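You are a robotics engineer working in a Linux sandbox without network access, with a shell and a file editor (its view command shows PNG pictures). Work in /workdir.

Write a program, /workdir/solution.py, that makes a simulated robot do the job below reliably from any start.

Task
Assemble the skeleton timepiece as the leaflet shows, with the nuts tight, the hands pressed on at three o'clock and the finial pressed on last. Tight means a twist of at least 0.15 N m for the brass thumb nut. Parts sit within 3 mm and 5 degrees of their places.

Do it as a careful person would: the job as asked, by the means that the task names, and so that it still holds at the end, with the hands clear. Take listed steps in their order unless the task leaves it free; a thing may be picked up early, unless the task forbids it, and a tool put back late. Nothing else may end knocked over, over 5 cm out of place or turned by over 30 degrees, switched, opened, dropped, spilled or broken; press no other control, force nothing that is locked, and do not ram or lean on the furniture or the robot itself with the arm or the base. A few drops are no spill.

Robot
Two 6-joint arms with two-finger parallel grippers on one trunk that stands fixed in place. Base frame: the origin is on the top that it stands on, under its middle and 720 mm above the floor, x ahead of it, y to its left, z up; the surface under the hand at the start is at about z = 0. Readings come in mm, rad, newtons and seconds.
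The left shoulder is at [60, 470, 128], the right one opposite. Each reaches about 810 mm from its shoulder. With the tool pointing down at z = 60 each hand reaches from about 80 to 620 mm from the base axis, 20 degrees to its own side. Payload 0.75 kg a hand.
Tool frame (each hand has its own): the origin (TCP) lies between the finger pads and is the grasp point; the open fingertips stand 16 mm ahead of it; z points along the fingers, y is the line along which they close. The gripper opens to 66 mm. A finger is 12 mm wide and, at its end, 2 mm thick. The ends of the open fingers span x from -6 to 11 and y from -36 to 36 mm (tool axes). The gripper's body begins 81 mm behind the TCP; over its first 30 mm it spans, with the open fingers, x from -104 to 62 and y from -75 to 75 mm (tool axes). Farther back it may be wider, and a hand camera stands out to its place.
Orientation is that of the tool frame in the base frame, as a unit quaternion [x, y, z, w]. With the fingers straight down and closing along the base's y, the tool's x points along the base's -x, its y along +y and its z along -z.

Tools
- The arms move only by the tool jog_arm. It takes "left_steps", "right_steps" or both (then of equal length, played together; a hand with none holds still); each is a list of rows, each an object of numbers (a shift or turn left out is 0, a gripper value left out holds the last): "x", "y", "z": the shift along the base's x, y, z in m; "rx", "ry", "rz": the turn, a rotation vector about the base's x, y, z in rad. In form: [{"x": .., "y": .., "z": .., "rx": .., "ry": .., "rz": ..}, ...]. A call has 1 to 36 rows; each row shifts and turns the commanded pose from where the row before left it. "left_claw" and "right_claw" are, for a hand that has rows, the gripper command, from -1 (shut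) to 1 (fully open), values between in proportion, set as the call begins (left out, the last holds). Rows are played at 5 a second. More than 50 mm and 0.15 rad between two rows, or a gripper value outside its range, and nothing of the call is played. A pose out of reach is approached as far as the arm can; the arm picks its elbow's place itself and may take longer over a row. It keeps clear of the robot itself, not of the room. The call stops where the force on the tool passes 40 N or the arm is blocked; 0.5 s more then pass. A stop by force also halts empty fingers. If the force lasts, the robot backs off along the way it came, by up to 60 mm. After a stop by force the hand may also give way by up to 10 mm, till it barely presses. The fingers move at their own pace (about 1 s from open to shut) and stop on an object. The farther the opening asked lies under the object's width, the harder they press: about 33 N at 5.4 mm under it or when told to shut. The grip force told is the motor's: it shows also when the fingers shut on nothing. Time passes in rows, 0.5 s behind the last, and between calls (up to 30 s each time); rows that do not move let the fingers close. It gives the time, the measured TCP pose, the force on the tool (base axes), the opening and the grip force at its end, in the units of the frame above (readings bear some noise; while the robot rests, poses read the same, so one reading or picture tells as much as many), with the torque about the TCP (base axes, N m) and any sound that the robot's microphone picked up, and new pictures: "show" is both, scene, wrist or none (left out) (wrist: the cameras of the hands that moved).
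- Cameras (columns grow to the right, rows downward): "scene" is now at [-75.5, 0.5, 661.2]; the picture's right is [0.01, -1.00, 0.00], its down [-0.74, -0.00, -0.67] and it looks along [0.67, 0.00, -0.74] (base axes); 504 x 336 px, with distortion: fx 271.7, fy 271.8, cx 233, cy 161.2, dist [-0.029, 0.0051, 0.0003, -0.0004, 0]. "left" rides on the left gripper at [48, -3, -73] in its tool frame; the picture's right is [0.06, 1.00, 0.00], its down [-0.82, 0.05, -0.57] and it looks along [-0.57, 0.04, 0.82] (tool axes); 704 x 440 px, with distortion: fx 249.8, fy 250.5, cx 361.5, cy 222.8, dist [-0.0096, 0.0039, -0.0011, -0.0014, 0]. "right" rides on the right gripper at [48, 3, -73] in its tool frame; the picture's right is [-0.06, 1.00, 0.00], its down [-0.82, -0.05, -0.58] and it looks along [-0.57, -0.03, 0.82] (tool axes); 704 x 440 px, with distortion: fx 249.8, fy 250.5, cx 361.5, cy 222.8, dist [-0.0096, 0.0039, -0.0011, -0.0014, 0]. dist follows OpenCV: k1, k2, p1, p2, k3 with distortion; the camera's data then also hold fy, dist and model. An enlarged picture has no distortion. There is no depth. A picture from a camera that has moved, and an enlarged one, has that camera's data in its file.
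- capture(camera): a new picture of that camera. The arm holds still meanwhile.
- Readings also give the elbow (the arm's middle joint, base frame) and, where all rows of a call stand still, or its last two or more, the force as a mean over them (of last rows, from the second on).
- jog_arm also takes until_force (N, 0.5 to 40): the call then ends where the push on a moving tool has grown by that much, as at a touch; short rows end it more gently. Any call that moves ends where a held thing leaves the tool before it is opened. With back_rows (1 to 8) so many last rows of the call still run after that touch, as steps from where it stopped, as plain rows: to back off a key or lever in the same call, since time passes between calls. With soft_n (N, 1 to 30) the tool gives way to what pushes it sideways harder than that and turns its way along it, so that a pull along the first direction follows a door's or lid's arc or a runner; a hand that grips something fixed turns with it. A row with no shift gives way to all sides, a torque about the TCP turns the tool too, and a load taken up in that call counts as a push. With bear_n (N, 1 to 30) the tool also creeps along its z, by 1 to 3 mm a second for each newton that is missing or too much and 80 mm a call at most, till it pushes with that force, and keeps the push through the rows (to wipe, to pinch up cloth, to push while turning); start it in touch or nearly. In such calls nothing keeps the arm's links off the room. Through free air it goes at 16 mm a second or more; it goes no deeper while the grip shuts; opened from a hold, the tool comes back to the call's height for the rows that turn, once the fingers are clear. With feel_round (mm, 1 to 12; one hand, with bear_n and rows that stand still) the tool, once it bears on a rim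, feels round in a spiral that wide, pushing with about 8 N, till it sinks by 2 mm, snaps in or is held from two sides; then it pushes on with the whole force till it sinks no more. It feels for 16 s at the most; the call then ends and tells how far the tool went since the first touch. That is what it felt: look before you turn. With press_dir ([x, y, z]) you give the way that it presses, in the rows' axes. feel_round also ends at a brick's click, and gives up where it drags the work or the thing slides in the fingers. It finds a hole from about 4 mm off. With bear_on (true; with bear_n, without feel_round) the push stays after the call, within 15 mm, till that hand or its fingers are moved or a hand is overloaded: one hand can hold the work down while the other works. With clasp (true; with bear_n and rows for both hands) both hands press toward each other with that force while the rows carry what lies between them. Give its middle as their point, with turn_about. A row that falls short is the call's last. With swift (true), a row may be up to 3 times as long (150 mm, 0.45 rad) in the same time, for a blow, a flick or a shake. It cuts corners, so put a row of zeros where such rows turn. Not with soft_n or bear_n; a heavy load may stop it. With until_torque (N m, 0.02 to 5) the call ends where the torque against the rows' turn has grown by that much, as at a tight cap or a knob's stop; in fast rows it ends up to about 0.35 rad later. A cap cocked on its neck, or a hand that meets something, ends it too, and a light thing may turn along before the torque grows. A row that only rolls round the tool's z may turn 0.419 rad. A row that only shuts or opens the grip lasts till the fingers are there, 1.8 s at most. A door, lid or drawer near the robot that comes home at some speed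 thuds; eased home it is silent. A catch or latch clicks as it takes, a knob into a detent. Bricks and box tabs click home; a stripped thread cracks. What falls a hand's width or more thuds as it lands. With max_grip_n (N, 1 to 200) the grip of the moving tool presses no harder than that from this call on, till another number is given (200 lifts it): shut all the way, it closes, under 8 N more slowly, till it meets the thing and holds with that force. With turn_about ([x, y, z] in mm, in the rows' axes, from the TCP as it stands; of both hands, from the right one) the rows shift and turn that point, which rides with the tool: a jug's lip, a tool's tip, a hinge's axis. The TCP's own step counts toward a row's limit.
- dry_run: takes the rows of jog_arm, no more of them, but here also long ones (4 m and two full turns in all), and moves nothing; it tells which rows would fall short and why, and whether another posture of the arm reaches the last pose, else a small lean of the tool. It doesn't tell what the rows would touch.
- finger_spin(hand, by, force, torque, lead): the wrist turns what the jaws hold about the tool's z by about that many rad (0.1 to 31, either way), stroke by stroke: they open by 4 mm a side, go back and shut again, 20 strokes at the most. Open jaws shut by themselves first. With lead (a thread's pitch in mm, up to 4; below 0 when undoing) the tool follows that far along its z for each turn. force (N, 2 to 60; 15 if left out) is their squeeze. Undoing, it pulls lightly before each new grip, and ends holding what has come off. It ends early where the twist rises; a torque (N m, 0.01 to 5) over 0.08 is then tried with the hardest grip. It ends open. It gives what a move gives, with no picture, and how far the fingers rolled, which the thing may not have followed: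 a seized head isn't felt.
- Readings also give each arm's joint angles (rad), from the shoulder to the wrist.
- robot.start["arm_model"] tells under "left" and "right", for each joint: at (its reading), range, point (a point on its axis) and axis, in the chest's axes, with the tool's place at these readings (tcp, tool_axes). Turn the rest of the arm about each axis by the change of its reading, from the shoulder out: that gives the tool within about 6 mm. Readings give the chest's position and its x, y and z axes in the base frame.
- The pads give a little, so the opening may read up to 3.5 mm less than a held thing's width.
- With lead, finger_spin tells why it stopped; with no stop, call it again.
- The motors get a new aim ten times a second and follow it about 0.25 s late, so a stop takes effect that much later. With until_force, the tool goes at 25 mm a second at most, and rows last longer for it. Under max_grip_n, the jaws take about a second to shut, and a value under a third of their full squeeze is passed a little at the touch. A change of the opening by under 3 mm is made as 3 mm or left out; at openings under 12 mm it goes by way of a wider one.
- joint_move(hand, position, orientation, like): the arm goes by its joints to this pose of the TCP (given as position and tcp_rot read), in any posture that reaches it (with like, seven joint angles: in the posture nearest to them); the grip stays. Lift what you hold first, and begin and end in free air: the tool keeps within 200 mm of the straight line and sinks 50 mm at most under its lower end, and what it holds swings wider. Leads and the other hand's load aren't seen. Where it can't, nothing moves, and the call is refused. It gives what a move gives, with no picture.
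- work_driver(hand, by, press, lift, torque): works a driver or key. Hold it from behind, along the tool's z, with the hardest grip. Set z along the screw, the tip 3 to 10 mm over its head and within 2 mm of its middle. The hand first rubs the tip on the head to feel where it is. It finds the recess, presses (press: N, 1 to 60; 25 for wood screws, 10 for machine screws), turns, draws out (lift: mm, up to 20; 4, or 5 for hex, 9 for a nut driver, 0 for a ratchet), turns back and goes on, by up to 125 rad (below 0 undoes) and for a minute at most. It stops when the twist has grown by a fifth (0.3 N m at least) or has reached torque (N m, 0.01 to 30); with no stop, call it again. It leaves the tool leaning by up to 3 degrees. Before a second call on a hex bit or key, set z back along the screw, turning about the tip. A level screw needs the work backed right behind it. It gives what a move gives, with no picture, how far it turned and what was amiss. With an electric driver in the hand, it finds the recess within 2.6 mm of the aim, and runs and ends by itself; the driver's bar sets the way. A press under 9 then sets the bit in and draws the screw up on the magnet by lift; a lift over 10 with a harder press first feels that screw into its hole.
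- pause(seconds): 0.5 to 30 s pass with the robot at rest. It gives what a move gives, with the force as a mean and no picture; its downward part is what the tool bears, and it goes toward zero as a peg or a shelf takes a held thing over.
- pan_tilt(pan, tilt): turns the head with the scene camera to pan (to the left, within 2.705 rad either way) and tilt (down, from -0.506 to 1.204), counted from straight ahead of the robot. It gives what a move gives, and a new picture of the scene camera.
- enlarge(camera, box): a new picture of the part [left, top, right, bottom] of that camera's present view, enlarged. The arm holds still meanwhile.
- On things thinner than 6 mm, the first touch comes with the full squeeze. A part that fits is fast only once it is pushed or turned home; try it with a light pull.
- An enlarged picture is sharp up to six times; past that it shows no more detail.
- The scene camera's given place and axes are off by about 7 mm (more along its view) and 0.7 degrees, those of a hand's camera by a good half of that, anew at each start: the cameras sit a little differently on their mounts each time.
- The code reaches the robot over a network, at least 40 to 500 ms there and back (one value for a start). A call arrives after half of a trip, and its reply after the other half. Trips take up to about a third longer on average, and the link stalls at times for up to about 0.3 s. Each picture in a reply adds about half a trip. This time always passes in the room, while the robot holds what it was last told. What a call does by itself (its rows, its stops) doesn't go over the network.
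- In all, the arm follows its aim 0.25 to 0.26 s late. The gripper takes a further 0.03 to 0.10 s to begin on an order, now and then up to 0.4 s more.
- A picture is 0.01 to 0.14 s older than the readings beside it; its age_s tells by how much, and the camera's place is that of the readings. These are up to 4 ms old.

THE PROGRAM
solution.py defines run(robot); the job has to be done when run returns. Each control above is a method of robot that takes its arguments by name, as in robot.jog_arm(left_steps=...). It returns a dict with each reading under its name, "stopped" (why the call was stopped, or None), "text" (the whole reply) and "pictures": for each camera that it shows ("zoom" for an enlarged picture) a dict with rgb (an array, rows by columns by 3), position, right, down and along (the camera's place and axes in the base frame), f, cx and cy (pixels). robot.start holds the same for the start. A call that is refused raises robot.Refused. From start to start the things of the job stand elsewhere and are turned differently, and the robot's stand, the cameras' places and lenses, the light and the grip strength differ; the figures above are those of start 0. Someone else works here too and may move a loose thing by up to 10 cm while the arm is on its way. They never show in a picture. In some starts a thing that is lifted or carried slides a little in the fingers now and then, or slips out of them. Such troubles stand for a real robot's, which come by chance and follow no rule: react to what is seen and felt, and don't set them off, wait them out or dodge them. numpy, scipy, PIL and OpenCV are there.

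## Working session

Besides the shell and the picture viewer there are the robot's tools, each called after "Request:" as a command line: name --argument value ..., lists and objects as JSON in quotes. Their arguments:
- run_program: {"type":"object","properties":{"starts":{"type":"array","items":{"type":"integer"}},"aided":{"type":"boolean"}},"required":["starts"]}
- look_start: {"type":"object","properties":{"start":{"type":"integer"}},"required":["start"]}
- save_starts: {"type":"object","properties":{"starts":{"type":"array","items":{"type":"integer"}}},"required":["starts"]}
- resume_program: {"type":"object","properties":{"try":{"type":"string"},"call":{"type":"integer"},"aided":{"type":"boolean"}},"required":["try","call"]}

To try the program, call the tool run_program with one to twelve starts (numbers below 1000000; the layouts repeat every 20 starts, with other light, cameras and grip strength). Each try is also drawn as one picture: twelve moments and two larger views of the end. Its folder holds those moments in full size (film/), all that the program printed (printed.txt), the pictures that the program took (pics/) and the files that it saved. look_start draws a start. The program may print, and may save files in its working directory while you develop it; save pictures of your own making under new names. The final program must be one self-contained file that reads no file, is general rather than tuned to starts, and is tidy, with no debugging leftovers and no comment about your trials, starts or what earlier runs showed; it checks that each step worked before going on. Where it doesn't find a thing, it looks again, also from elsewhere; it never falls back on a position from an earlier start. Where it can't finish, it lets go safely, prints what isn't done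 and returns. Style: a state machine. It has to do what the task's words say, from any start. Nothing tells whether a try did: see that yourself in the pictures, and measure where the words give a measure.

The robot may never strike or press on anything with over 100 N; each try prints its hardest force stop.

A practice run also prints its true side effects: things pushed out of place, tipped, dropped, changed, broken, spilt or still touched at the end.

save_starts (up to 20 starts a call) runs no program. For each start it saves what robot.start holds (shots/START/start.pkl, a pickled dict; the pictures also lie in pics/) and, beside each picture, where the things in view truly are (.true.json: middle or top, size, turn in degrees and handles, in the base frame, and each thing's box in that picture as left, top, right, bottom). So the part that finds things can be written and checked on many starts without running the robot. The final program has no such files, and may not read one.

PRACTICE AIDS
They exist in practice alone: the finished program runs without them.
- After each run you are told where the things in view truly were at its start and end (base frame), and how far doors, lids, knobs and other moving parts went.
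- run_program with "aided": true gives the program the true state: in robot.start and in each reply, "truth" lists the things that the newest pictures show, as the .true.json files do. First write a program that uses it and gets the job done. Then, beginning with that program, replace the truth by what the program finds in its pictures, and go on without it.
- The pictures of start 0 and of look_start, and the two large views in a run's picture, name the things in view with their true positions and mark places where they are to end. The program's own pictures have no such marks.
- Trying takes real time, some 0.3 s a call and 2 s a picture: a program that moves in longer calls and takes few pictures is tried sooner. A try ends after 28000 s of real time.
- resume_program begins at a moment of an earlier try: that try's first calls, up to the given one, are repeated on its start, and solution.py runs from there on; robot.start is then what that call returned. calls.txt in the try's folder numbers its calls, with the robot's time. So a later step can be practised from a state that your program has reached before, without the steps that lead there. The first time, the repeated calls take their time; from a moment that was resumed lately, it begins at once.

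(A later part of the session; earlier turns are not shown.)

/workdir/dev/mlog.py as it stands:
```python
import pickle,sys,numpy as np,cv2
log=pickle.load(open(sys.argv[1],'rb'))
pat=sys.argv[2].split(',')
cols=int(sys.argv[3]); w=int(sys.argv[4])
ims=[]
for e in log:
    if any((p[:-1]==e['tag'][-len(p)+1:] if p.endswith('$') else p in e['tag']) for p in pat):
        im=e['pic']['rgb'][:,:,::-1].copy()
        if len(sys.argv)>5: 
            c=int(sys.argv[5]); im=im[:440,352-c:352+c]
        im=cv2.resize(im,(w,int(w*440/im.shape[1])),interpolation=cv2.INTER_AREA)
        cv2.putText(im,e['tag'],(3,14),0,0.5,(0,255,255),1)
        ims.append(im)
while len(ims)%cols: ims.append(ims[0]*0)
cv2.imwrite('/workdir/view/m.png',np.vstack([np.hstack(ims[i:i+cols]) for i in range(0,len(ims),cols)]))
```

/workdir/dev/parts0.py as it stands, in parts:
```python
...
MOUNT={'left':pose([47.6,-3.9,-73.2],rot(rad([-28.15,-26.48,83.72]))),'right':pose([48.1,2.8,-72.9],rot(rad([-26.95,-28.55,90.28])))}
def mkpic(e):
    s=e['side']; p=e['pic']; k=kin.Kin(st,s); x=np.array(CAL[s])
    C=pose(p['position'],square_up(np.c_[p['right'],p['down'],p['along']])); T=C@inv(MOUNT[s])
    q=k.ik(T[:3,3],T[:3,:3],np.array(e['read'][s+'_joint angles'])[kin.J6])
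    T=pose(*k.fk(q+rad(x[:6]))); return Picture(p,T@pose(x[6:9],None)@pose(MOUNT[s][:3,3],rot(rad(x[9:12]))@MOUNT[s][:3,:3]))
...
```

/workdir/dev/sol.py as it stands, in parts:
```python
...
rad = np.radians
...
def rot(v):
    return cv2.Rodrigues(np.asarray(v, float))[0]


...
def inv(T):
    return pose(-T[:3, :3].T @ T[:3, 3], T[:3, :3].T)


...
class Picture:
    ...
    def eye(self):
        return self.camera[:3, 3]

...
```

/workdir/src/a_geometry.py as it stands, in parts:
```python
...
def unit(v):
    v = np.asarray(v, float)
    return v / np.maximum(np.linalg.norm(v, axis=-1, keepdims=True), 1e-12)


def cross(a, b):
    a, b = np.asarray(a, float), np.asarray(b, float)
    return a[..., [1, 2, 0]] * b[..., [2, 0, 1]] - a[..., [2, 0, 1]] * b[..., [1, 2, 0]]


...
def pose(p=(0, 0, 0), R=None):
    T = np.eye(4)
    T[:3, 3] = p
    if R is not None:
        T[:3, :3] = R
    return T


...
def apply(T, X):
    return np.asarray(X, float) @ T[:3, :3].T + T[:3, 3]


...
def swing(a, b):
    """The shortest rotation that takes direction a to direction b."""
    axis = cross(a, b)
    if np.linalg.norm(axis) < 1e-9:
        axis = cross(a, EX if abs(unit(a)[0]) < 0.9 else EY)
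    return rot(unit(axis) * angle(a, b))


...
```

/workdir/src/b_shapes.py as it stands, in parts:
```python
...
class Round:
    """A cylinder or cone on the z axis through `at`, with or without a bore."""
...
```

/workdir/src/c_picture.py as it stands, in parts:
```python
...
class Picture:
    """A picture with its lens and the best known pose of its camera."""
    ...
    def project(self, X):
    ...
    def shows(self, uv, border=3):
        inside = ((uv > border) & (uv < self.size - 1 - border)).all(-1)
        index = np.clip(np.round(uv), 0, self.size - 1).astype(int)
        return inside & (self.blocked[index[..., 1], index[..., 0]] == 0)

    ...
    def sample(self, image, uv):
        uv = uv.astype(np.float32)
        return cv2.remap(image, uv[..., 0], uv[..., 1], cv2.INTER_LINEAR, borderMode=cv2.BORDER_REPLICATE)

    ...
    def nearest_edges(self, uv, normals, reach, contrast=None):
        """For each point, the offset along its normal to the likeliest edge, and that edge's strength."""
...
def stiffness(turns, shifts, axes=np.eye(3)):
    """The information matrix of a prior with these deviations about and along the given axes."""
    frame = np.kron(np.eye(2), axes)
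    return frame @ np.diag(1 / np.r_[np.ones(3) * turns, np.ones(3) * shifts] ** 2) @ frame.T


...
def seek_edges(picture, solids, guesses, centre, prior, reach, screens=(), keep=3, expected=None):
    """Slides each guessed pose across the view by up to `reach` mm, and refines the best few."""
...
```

View /workdir/view/m.png

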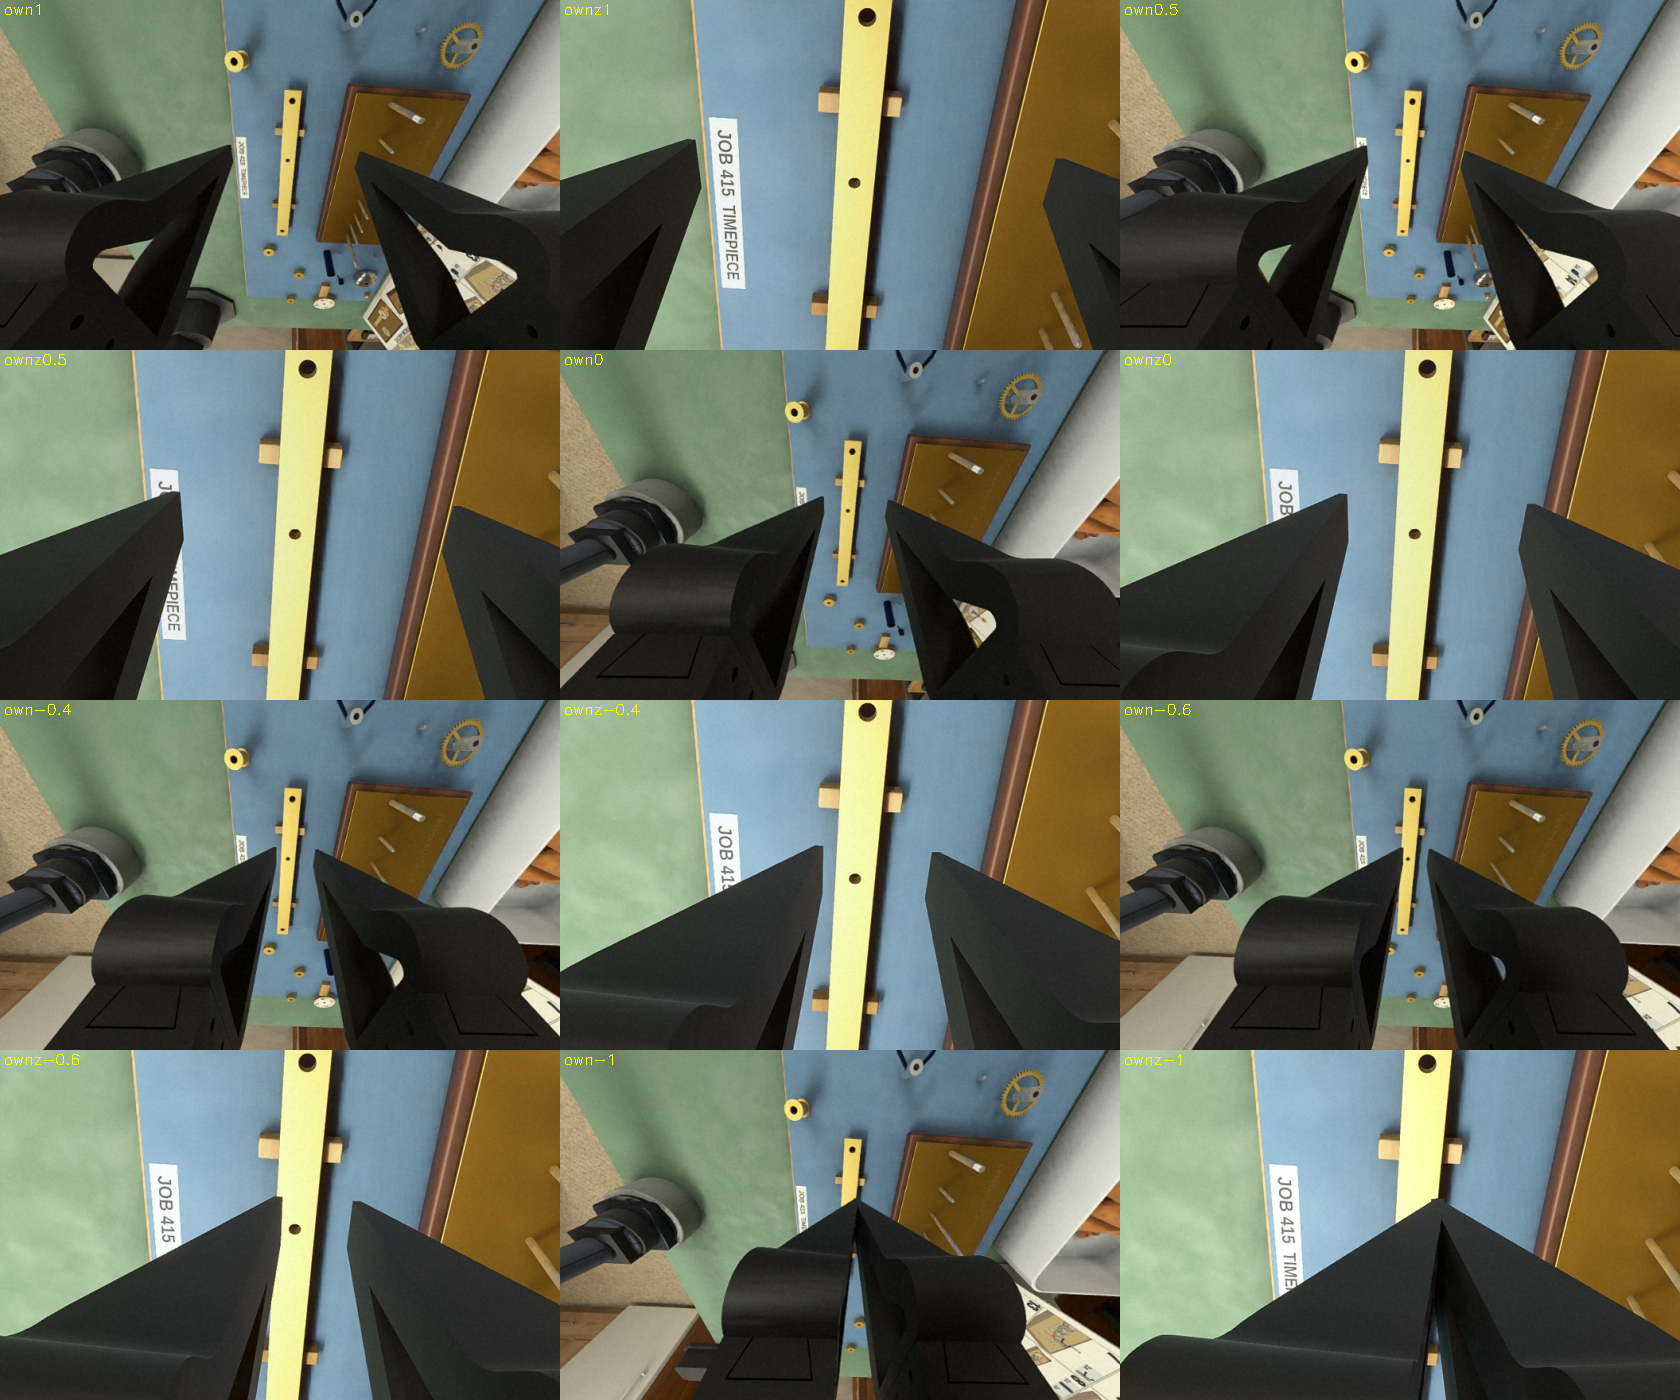

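```bash
cd /workdir; cat > dev/pfit.py <<'EOF'
from parts0 import *
def pfit(P,free,model,reaches,sig={},verbose=True):
    """model(P,frozen)-> list of (pic,X,tangents) of constant layout for a given 'frozen' state"""
    P=dict(P); P0=dict(P)
    for reach in reaches:
        A=[]; fz=dict(P)
        for pic,X,t in model(P,fz):
            uv=pic.project(X); a=unit(pic.project(X+.05*t)-uv); n=a[:,::-1]*[-1,1]
            off,s=pic.nearest_edges(uv,n,reach); w=np.where(s>2.5,s/(s+6),0)*pic.shows(uv)
            A.append((uv+off[:,None]*n,n,w))
        def res(x):
            Q={**P,**dict(zip(free,x))}
            return np.concatenate([((pic.project(X)-m)*n).sum(1)*np.sqrt(w) for (pic,X,t),(m,n,w) in zip(model(Q,fz),A)]+[[(Q[k]-P0[k])/sig.get(k,3)*.3 for k in free]])
        r=least_squares(res,[P[k] for k in free],loss='cauchy',f_scale=max(.4,reach/5),max_nfev=8,diff_step=None)
        P.update(zip(free,r.x))
    if verbose:
        f=r.fun[r.fun!=0]; print('med',np.median(abs(f)).round(2),len(f),{k:round(float(P[k]),2) for k in free})
    return P
def show(model,P,idx=None,cols=2,w=704):
    ims=[]
    for i,(pic,X,t) in enumerate(model(P,P)):
        if idx is not None and i not in idx: continue
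        im=pic.rgb[:440,:,::-1].copy()
        for p in pic.project(X): cv2.circle(im,tuple(np.round(p*4).astype(int)),4,(255,0,255),-1,cv2.LINE_AA,2)
        ims.append(cv2.resize(im,(w,w*440//704),interpolation=cv2.INTER_AREA))
    while len(ims)%cols: ims.append(ims[0]*0)
    return np.vstack([np.hstack(ims[i:i+cols]) for i in range(0,len(ims),cols)])
EOF
cat > dev/fing.py <<'EOF'
from pfit import *
L=[e for e in pickle.load(open('/workdir/runs/009_start0/log.pkl','rb')) if e['tag'].startswith('ownz') and e['read']['left_grip_width']>5]
pics=[(Picture(e['pic'],np.eye(4)),e['read']['left_grip_width']) for e in L]
M=MOUNT['left']
def line(A,B,n):
    A,B=np.array(A),np.array(B); s=(np.arange(n)[:,None]+.5)/n
    return A+s*(B-A),np.tile(unit(B-A),(n,1))
def model(P,fz):
    C=pose(M[:3,3]+[P['x'],P['y'],P['z']],rot(rad([P['rx'],P['ry'],P['rz']]))@M[:3,:3]); B=inv(C)
    out=[]
    for pic,w in pics:
        E=[]
        for s in(-1,1):
            y=w/2+P['gap']; f=P['hw']
            E+=[line([-f-P['kx']*1,s*(y+P['t']+P['ky']*1),15],[-f-P['kx']*35,s*(y+P['t']+P['ky']*35),16-35],16),
                line([-f,s*(y+.5),16],[-f,s*(y+P['t']-.5),16],3),
                line([-f+1,s*y,16],[f-1,s*y,16],8),
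                line([f+P['kn'],s*y,15],[f+P['kn']*22,s*(y+22*P['ki']),-6],12)]
        X,t=np.vstack([e[0] for e in E]),np.vstack([e[1] for e in E])
        out.append((pic,apply(B,X),t@B[:3,:3].T))
    return out
P=dict(x=5.76,y=-3.5,z=-1.85,rx=0,ry=0,rz=0,gap=0,hw=6,t=2,kx=.3,ky=.36,kn=.3,ki=0)
P=pfit(P,['x','y','z'],model,[30,20,10])
P=pfit(P,['x','y','z','hw','t','ky','kn'],model,[10,6,4,3])
P=pfit(P,['x','y','z','rx','rz','hw','t','ky','kx','kn','gap','ki'],model,[3,3,2],sig=dict(rx=.4,rz=.4))
cv2.imwrite('/workdir/view/m.png',show(model,P,[0,4]))
EOF
cd dev; python fing.py
```

```text
med 1.52 287 {'x': 3.2, 'y': -3.24, 'z': -2.78}
med 0.58 244 {'x': 3.11, 'y': -3.19, 'z': -2.72, 'hw': 4.88, 't': 0.77, 'ky': 0.37, 'kn': 0.4}
med 0.3 230 {'x': 2.93, 'y': -2.96, 'z': -2.27, 'rx': 0.16, 'rz': -0.06, 'hw': 4.94, 't': 0.61, 'ky': 0.37, 'kx': 0.27, 'kn': 0.4, 'gap': -0.11, 'ki': 0.01}
```

View /workdir/view/m.png

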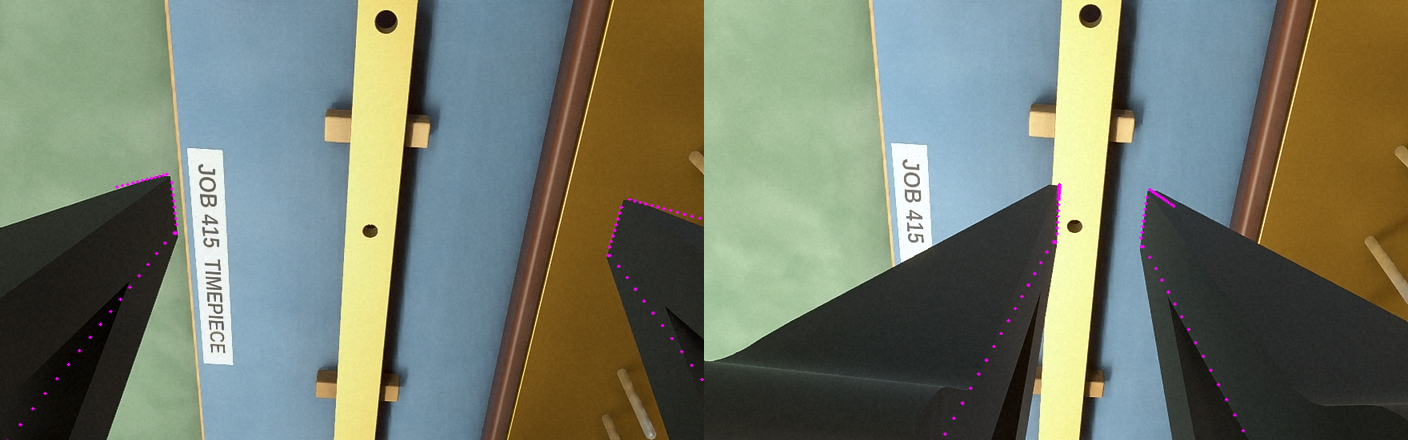

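```bash
cd /workdir/dev; python - <<'EOF'
s=open('fing.py').read()
s=s.replace("X,t=np.vstack([e[0] for e in E]),np.vstack([e[1] for e in E])","X,t=np.vstack([e[0] for e in E])*[-1,1,1],np.vstack([e[1] for e in E])*[-1,1,1]")
s=s.replace("[-f-P['kx']*35,s*(y+P['t']+P['ky']*35),16-35]","[-f-P['kx']*25,s*(y+P['t']+P['ky']*25),16-25]").replace("[f+P['kn']*22,s*(y+22*P['ki']),-6]","[f+P['kn']*36,s*(y+36*P['ki']),-20]")
open('fing.py','w').write(s)
EOF
python fing.py
```

```text
med 1.8 321 {'x': 5.35, 'y': -3.19, 'z': -2.62}
med 0.45 301 {'x': 3.24, 'y': -3.18, 'z': -2.91, 'hw': 4.51, 't': 1.69, 'ky': 0.23, 'kn': 0.44}
med 0.12 304 {'x': 3.12, 'y': -3.15, 'z': -2.65, 'rx': 0.01, 'rz': 0.03, 'hw': 4.56, 't': 1.6, 'ky': 0.44, 'kx': 0.2, 'kn': 0.48, 'gap': -0.05, 'ki': 0.02}
```

View /workdir/view/m.png

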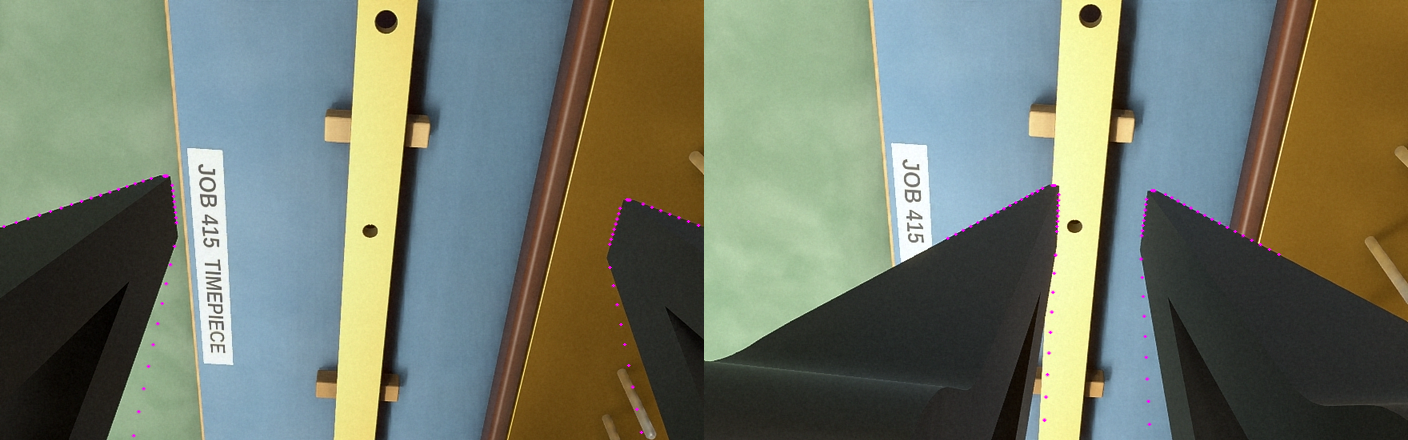

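```bash
cd /workdir/dev; python - <<'EOF'
s=open('fing.py').read()
s=s[:s.index("P=dict(x=5.76")]+"""
P=dict(x=3.1,y=-3.15,z=-2.65,rx=0,ry=0,rz=0,gap=0,hw=4.8,t=1.6,kx=.2,ky=.44,kn=.15,ki=0.02)
P=pfit(P,['x','y','z','hw','kn','ki'],model,[20,14,10,6])
P=pfit(P,['x','y','z','rx','rz','hw','t','ky','kx','kn','gap','ki'],model,[4,3,3,2],sig=dict(rx=.4,rz=.4))
print(P)
cv2.imwrite('/workdir/view/m.png',show(model,P,[0,4]))
"""
open('fing.py','w').write(s)
EOF
python fing.py; cd ..; python dev/mlog.py runs/009_start0/log.pkl side_open,front_open,front_partz,diag_shutz 3 560; cp view/m.png view/n.png; cd dev; python fing.py >/dev/null
```

```text
med 0.23 364 {'x': 3.49, 'y': -3.23, 'z': -2.74, 'hw': 4.95, 'kn': 0.33, 'ki': 0.09}
med 0.12 365 {'x': 3.29, 'y': -3.45, 'z': -2.34, 'rx': -0.13, 'rz': -0.04, 'hw': 4.89, 't': 1.6, 'ky': 0.46, 'kx': 0.19, 'kn': 0.35, 'gap': -0.09, 'ki': 0.1}
{'x': np.float64(3.294224905600994), 'y': np.float64(-3.4505278192013344), 'z': np.float64(-2.3417827251790744), 'rx': np.float64(-0.133102125821849), 'ry': 0, 'rz': np.float64(-0.037304221210905555), 'gap': np.float64(-0.09095222734299656), 'hw': np.float64(4.891581555734751), 't': np.float64(1.6034753225341887), 'kx': np.float64(0.19458160517033565), 'ky': np.float64(0.4632582207527152), 'kn': np.float64(0.3535200229381993), 'ki': np.float64(0.09802240222076501)}
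```

View /workdir/view/m.png

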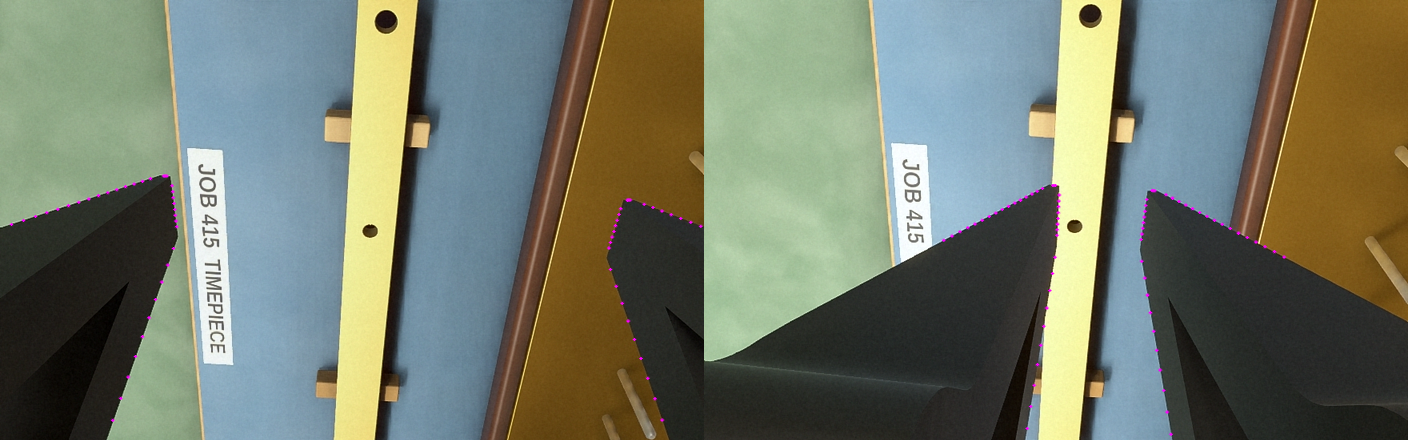

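View /workdir/view/n.png

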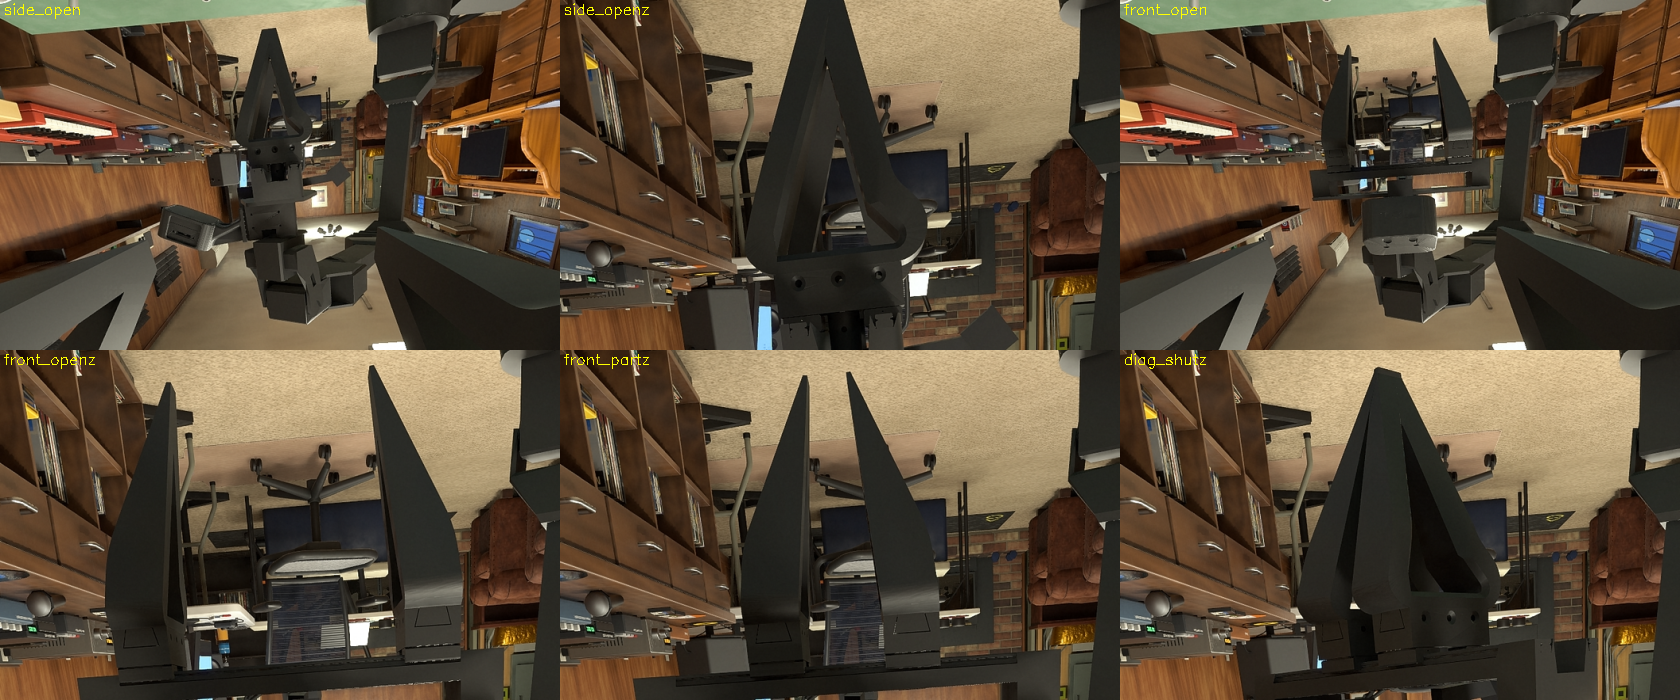

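```bash
cd /workdir
cd dev; cat > parts1.py <<'EOF'
from pfit import *
# name: centre xy, top z, top radius, bore, height
S=dict(barrel=((544,378,29),44,6.25,2.7),center=((367,378,32),44,6.25,2.7),third=((466,286,32),44,6.25,2.7),fourth=((447,178,32),44,6.25,2.7),escape=((366,255,32),44,6.25,2.7),anchor=((331,189.3,32),44,6.25,2.7),
 pillar=((306,335,32.5),45,9,3.6),nut=((326,-260,16.5),13,11.5,3.2),dial=((404,-383,16.5),13,28,2.7),stem=((379,-190,35),50,8,3.6),bell=((481,-270,20),20,3.6,0),hour=((506,-158,15),10,6,2.5),minute=((420,-290,15),10,6,2.5))
out={}; ims=[]
for n,(c,h,r,b) in S.items():
    R=swing(EZ,[0.26,0.2,0.945]) if n=='barrel' else np.eye(3)
    T=pose(np.array(c)-R@[0,0,h/2],R); sol=[Round('',0 if n in('pillar','stem','hour','minute') else h-4,h,r,bore=b,edges='ti' if n in('pillar','bell') else 'twi')]
    pics=[mkpic(LOG[n+'_'+v]) for v in('top','side')]; Ts=[]
    for pic in pics:
        f=seek_edges(pic,sol,[T],np.array([0,0,h*1.]),stiffness(0.15 if n=='barrel' else 0.003,1.0),16 if n in('minute','hour') else 7); Ts.append(f.T)
    # triangulate the top centre
    A=np.zeros((3,3)); bb=np.zeros(3)
    for pic,t in zip(pics,Ts):
        d=unit(apply(t,[0,0,h])-pic.eye); Pm=np.eye(3)-np.outer(d,d); A+=Pm; bb+=Pm@pic.eye
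    p=np.linalg.solve(A,bb)
    print(n,'top',p,'vs',apply(T,[0,0,h]),'depth err',[round(float(np.linalg.norm(apply(t,[0,0,h])-pic.eye)/np.linalg.norm(p-pic.eye)),3) for pic,t in zip(pics,Ts)],Ts[0][:3,2],Ts[1][:3,2])
    for i,pic in enumerate(pics):
        q=apply(Ts[i],[0,0,h]); Ts[i]=pose(pic.eye+unit(q-pic.eye)*np.linalg.norm(p-pic.eye)-q)@Ts[i]
    out[n]=Ts
    # radial profile of side view rectified on the plane through the axis facing the camera
    pic=pics[1]; t=Ts[1]; e=apply(inv(t),pic.eye); u=unit(cross(EZ,e))
    rr=np.arange(-32,32,.125); zz=np.arange(56,-6,-.125)
    rs=np.arange(1,32,.1); zs=np.arange(52,-2,-.1); E=[]
    for pic,t in zip(pics,Ts):
        gx,gy=(cv2.Sobel(pic.tone,cv2.CV_32F,i,1-i,scale=.125) for i in(1,0)); tot=np.zeros((len(zs),len(rs)))
        for a in np.arange(0,6.28,.07):
            X=np.stack(np.broadcast_arrays(rs[None]*np.cos(a),rs[None]*np.sin(a),zs[:,None]),-1); uv=pic.project(apply(t,X)); al=unit(pic.project(apply(t,X+.05*np.array([-np.sin(a),np.cos(a),0])))-uv)
            GX,GY=pic.sample(gx,uv),pic.sample(gy,uv); gn=np.linalg.norm(GX*-al[...,1:]+GY*al[...,:1],axis=2); gt=np.linalg.norm(GX*al[...,:1]+GY*al[...,1:],axis=2)
            tot+=np.maximum(gn-gt,0)/(gn+5)*pic.shows(uv)
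        E.append(tot/90)
    im=np.clip(np.dstack([E[0]*0,E[0],E[1]])*500,0,255).astype(np.uint8)
    for z in range(0,51,5): cv2.line(im,(0,int((52-z)*10)),(6,int((52-z)*10)),(255,255,255)); cv2.putText(im,str(z),(8,int((52-z)*10)+4),0,.35,(255,255,255))
    for r_ in range(5,31,5): cv2.line(im,((r_-1)*10,530),((r_-1)*10,540),(255,255,255)); cv2.putText(im,str(r_),((r_-1)*10-6,528),0,.35,(255,255,255))
    cv2.putText(im,n,(120,14),0,.5,(255,255,255)); ims.append(im)
    Z=E[0]+E[1]; mx=(Z==cv2.dilate(Z,np.ones((9,9))))&(Z>.25)
    print('   ',[(round(rs[j],1),round(zs[i],1),round(E[0][i,j],2),round(E[1][i,j],2)) for i,j in sorted(zip(*np.nonzero(mx)),key=lambda ij:-Z[ij])[:7]].__repr__().replace('np.float64',''))
pickle.dump(out,open('p1.pkl','wb'))
ims+=[ims[0]*0]*2
cv2.imwrite('/workdir/view/m.png',np.vstack([np.hstack(ims[i:i+5]) for i in(0,5,10)]))
EOF
python parts1.py | sed 's/[()]//g'
```

```text
barrel top [551.51 384.28  43.55] vs [549.72 382.4   49.78] depth err [0.965, 0.979] [0.33 0.23 0.92] [0.24 0.2  0.95]
    [2.7, 44.0, 0.64, 0.08, 2.1, 42.6, 0.56, 0.05, 5.6, 42.9, 0.3, 0.06, 6.3, 44.0, 0.3, 0.05, 3.9, 39.9, 0.3, 0.04, 4.7, 41.2, 0.28, 0.05, 1.3, 5.4, 0.07, 0.24]
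center top [366.31 378.62  55.38] vs [367. 378.  54.] depth err [1.008, 1.007] [ 0. -0.  1.] [0. 0. 1.]
    [2.2, 44.0, 0.62, 0.52, 2.4, 45.8, 0.66, 0.22, 6.0, 44.0, 0.33, 0.48, 22.0, 19.0, 0.31, 0.43, 2.4, 47.6, 0.6, 0.13, 1.9, 41.9, 0.46, 0.24, 21.6, 21.0, 0.5, 0.11]
third top [465.28 286.8   55.09] vs [466. 286.  54.] depth err [1.006, 1.006] [ 0. -0.  1.] [0. 0. 1.]
    [2.2, 44.0, 0.63, 0.5, 2.3, 45.7, 0.65, 0.2, 18.0, 23.1, 0.36, 0.45, 2.4, 47.5, 0.64, 0.17, 6.0, 44.0, 0.35, 0.38, 1.9, 42.0, 0.42, 0.27, 17.7, 24.7, 0.55, 0.11]
fourth top [446.08 178.58  54.98] vs [447. 178.  54.] depth err [1.006, 1.007] [ 0. -0.  1.] [ 0. -0.  1.]
    [2.2, 44.0, 0.55, 0.61, 15.1, 27.1, 0.39, 0.56, 2.2, 45.8, 0.56, 0.29, 5.8, 44.0, 0.25, 0.57, 1.9, 42.1, 0.45, 0.31, 2.2, 47.4, 0.52, 0.14, 14.6, 25.6, 0.33, 0.28]
escape top [365.15 255.48  55.03] vs [366. 255.  54.] depth err [1.007, 1.007] [0. 0. 1.] [0. 0. 1.]
    [2.2, 44.0, 0.65, 0.57, 2.4, 47.7, 0.87, 0.18, 2.5, 46.3, 0.84, 0.15, 6.0, 44.0, 0.35, 0.46, 9.9, 34.5, 0.68, 0.09, 5.6, 47.9, 0.6, 0.16, 1.7, 42.0, 0.41, 0.28]
anchor top [330.97 190.11  54.42] vs [331.  189.3  54. ] depth err [1.003, 1.001] [-0. -0.  1.] [ 0. -0.  1.]
    [2.5, 44.0, 0.74, 0.76, 5.8, 44.0, 0.6, 0.52, 2.5, 42.3, 0.83, 0.18, 5.8, 42.4, 0.74, 0.18, 2.3, 40.1, 0.67, 0.11, 2.0, 46.0, 0.39, 0.27, 1.7, 49.2, 0.31, 0.28]
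pillar top [305.84 335.2   55.78] vs [306. 335.  55.] depth err [1.006, 1.001] [ 0. -0.  1.] [-0.  0.  1.]
    [3.6, 45.0, 0.87, 0.78, 8.9, 45.0, 0.78, 0.64, 9.0, 3.7, 0.47, 0.55, 3.3, 41.8, 0.63, 0.22, 8.8, -0.5, 0.41, 0.37, 3.2, 47.9, 0.47, 0.29, 9.3, 41.2, 0.42, 0.31]
nut top [ 325.73 -260.33   22.98] vs [ 326. -260.   23.] depth err [0.999, 1.0] [-0.  0.  1.] [ 0. -0.  1.]
    [3.4, 13.1, 0.91, 0.87, 3.0, 4.0, 0.68, 0.15, 3.0, 7.3, 0.7, 0.11, 3.0, 6.1, 0.74, 0.03, 3.3, 9.1, 0.65, 0.1, 11.0, 13.1, 0.33, 0.4, 11.6, 13.0, 0.32, 0.39]
dial top [ 403.55 -383.95   23.55] vs [ 404. -383.   23.] depth err [1.003, 1.0] [-0. -0.  1.] [ 0. -0.  1.]
    [3.0, 13.4, 0.88, 0.91, 27.0, 13.4, 0.26, 0.86, 28.0, 13.0, 0.23, 0.79, 2.9, 9.9, 0.53, 0.13, 2.7, 16.7, 0.5, 0.13, 27.1, 12.2, 0.28, 0.33, 27.9, 3.8, 0.11, 0.38]
stem top [ 379.1  -190.36   59.72] vs [ 379. -190.   60.] depth err [1.005, 1.001] [-0. -0.  1.] [-0.  0.  1.]
    [8.0, 50.0, 0.85, 0.21, 7.9, -0.3, 0.16, 0.46, 3.6, 49.8, 0.59, 0.0, 7.9, 46.3, 0.4, 0.12, 3.4, 47.5, 0.33, 0.17, 3.2, 44.5, 0.32, 0.14, 7.7, 42.2, 0.27, 0.18]
bell top [ 480.47 -271.14   30.34] vs [ 481. -270.   30.] depth err [1.0, 1.003] [-0.  0.  1.] [-0. -0.  1.]
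    [3.7, 20.0, 0.85, 0.88, 3.7, 18.1, 0.71, 0.1, 21.4, 16.7, 0.28, 0.45, 4.0, 15.6, 0.41, 0.24, 3.8, 24.4, 0.42, 0.22, 4.0, 26.4, 0.3, 0.31, 3.2, 25.3, 0.33, 0.26]
hour top [ 501.04 -162.02   20.04] vs [ 506. -158.   20.] depth err [0.999, 1.025] [0. 0. 1.] [-0. -0.  1.]
    [2.5, 10.0, 0.8, 0.84, 6.2, 10.0, 0.79, 0.73, 2.5, 12.3, 0.73, 0.26, 6.1, 12.2, 0.75, 0.18, 6.2, 8.6, 0.76, 0.13, 2.5, 7.5, 0.66, 0.23, 6.3, 7.6, 0.68, 0.21]
minute top [ 429.81 -290.75   20.09] vs [ 420. -290.   20.] depth err [0.987, 0.959] [-0. -0.  1.] [ 0. -0.  1.]
    [6.2, 10.0, 0.82, 0.77, 2.6, 10.0, 0.55, 0.85, 2.2, 7.4, 0.38, 0.3, 6.2, -0.0, 0.25, 0.39, 1.8, 5.2, 0.4, 0.18, 2.7, 12.2, 0.3, 0.24, 2.2, 12.5, 0.19, 0.34]
```

View /workdir/view/m.png

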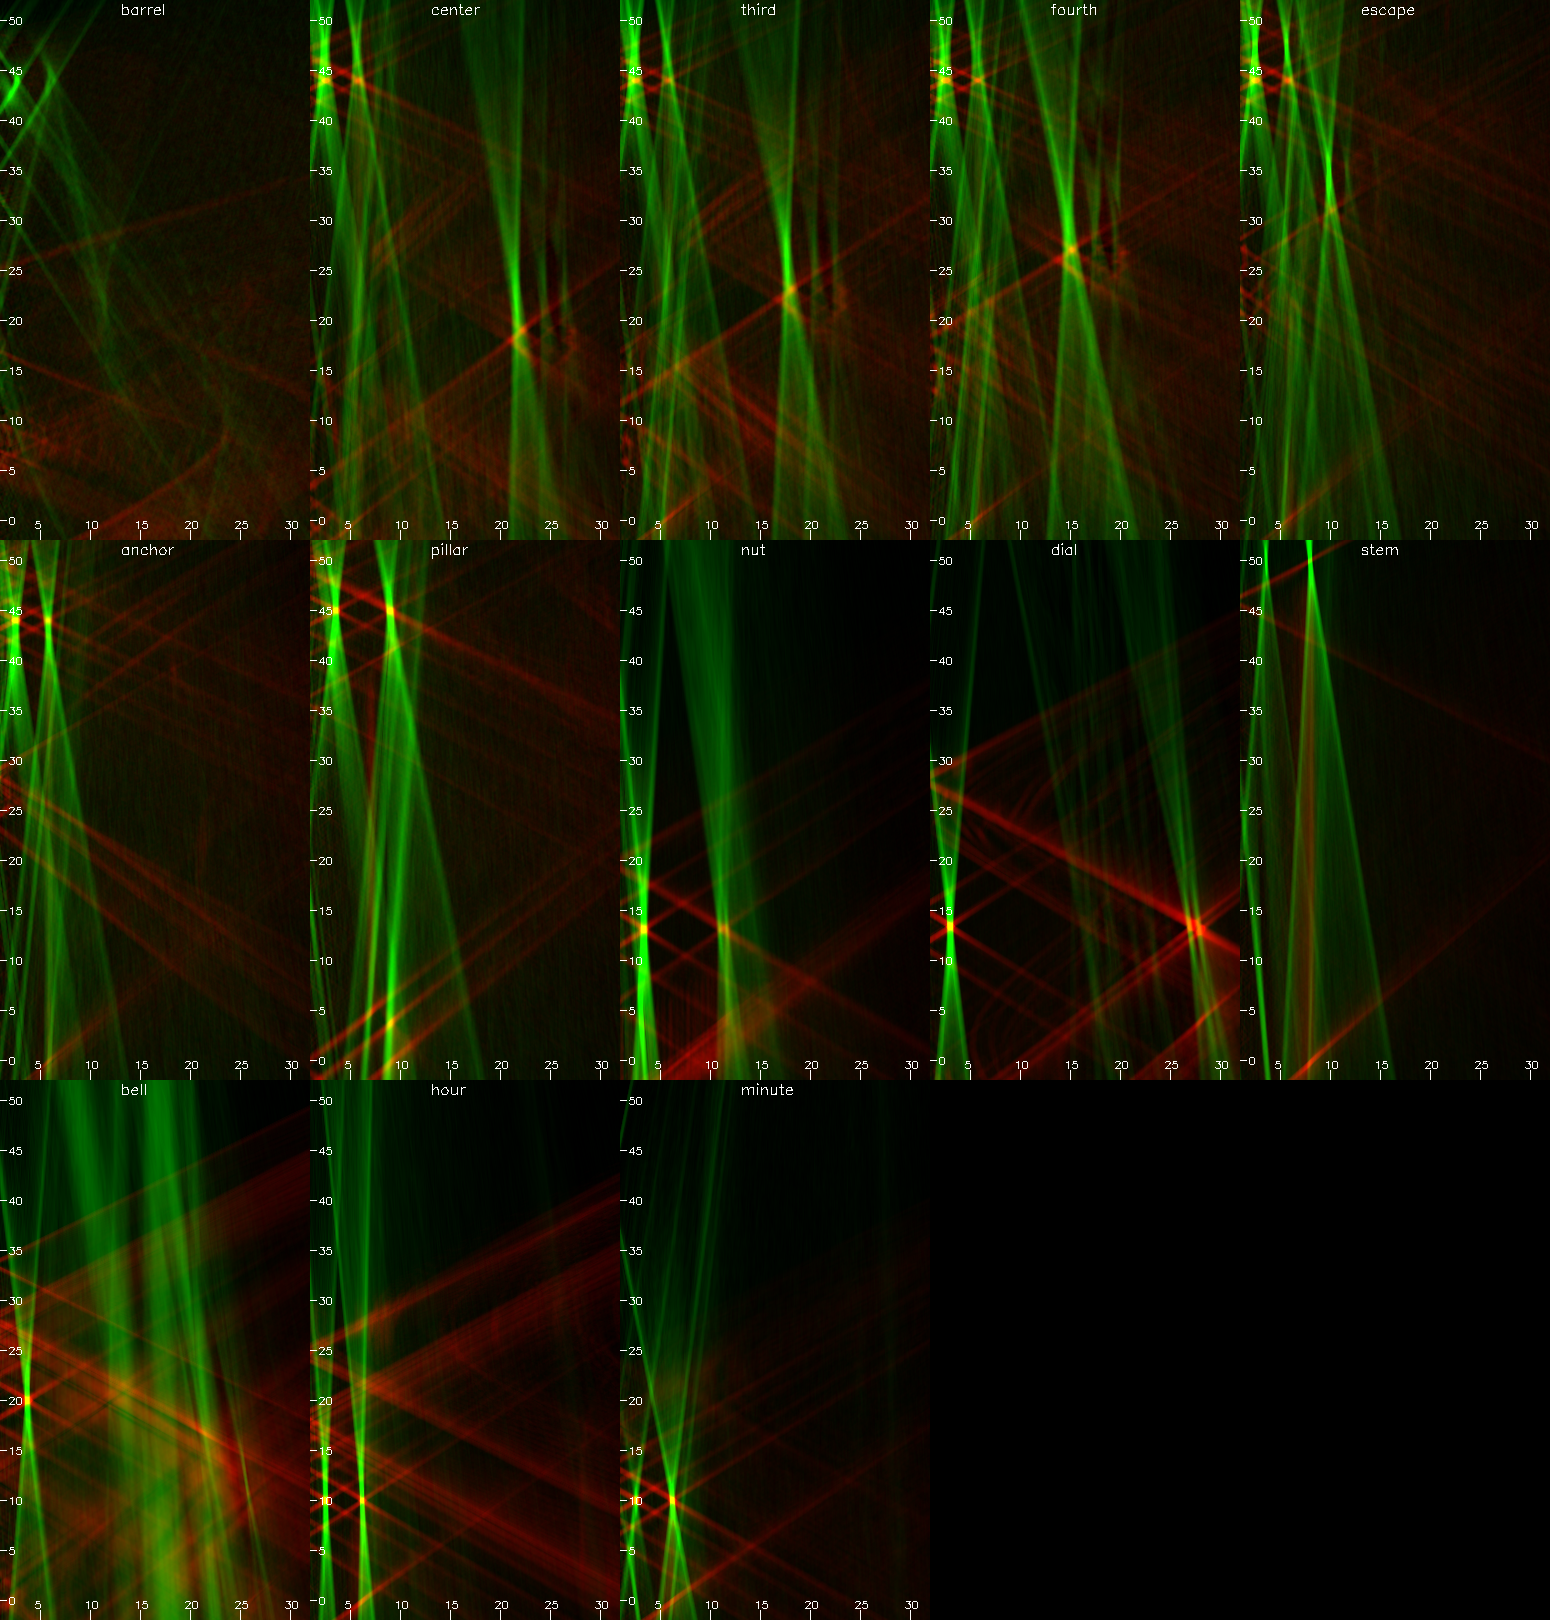

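```bash
cd /workdir/dev; cat > parts2.py <<'EOF'
from pfit import *
O=pickle.load(open('p1.pkl','rb'))
def grid(im,x0,x1,y0,y1,s,name):
    im=np.ascontiguousarray(im[:,:,::-1]); im=(255*(im/255.)**.6).astype(np.uint8)
    for x in range(int(np.ceil(x0/5))*5,int(x1)+1,5):
        for y in range(int(np.ceil(y0/5))*5,int(y1)+1,5):
            cv2.circle(im,(int((x-x0)*s),int((y1-y)*s)),1,(0,0,255),-1)
        cv2.putText(im,str(x),(int((x-x0)*s)-6,im.shape[0]-4),0,.35,(0,255,255))
    for y in range(int(np.ceil(y0/5))*5,int(y1)+1,5): cv2.putText(im,str(y),(1,int((y1-y)*s)+4),0,.35,(0,255,255))
    cv2.putText(im,name,(30,14),0,.5,(255,255,255)); return im
def top(n,z,x0,y0,w=48,s=8):
    pic=mkpic(LOG[n+'_top']); X,Y=np.meshgrid(np.arange(w*s)/s+x0,y0+w-np.arange(w*s)/s)
    return grid(pic.sample(pic.rgb,pic.project(apply(O[n][0],np.dstack([X,Y,X*0+z])))),x0,x0+w,y0,y0+w,s,n+' top')
def side(n,x0,y0,w=48,s=8,u=None,T=None):
    pic=mkpic(LOG[n+'_side']); T=O[n][1] if T is None else T; e=apply(inv(T),pic.eye); u=unit(cross(EZ,e)) if u is None else unit(u)
    X,Y=np.meshgrid(np.arange(int(w*s))/s+x0,y0+w-np.arange(int(w*s))/s); print(n,'elev',np.degrees(np.arcsin(unit(e)[2])))
    return grid(pic.sample(pic.rgb,pic.project(apply(T,X[...,None]*u+Y[...,None]*EZ))),x0,x0+w,y0,y0+w,s,n+' side')
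ps=[mkpic(LOG['finial_'+v]) for v in('top','side')]
ims=[top('anchor',31,-24,-12),top('hour',2,-12,-12,32,12),top('minute',2,-30,-12),top('escape',31,-24,-24),side('anchor',-24,0),side('nut',-16,-8,32,12),side('bell',-32,-16,64,6),side('dial',-32,-20,64,6),side('pillar',-32,-8,64,6),side('minute',-32,-14),side('center',-32,-8,64,6),side('escape',-32,-8,64,6)]
cv2.imwrite('/workdir/view/m.png',np.vstack([np.hstack(ims[i:i+4]) for i in(0,4,8)]))
EOF
python parts2.py
```

```text
anchor elev 36.30779132827172
nut elev 35.38266348543212
bell elev 35.491542831400295
dial elev 35.68851613256827
pillar elev 37.13313963660247
minute elev 33.108397404764
center elev 36.74277076855635
escape elev 36.61170259834254
```

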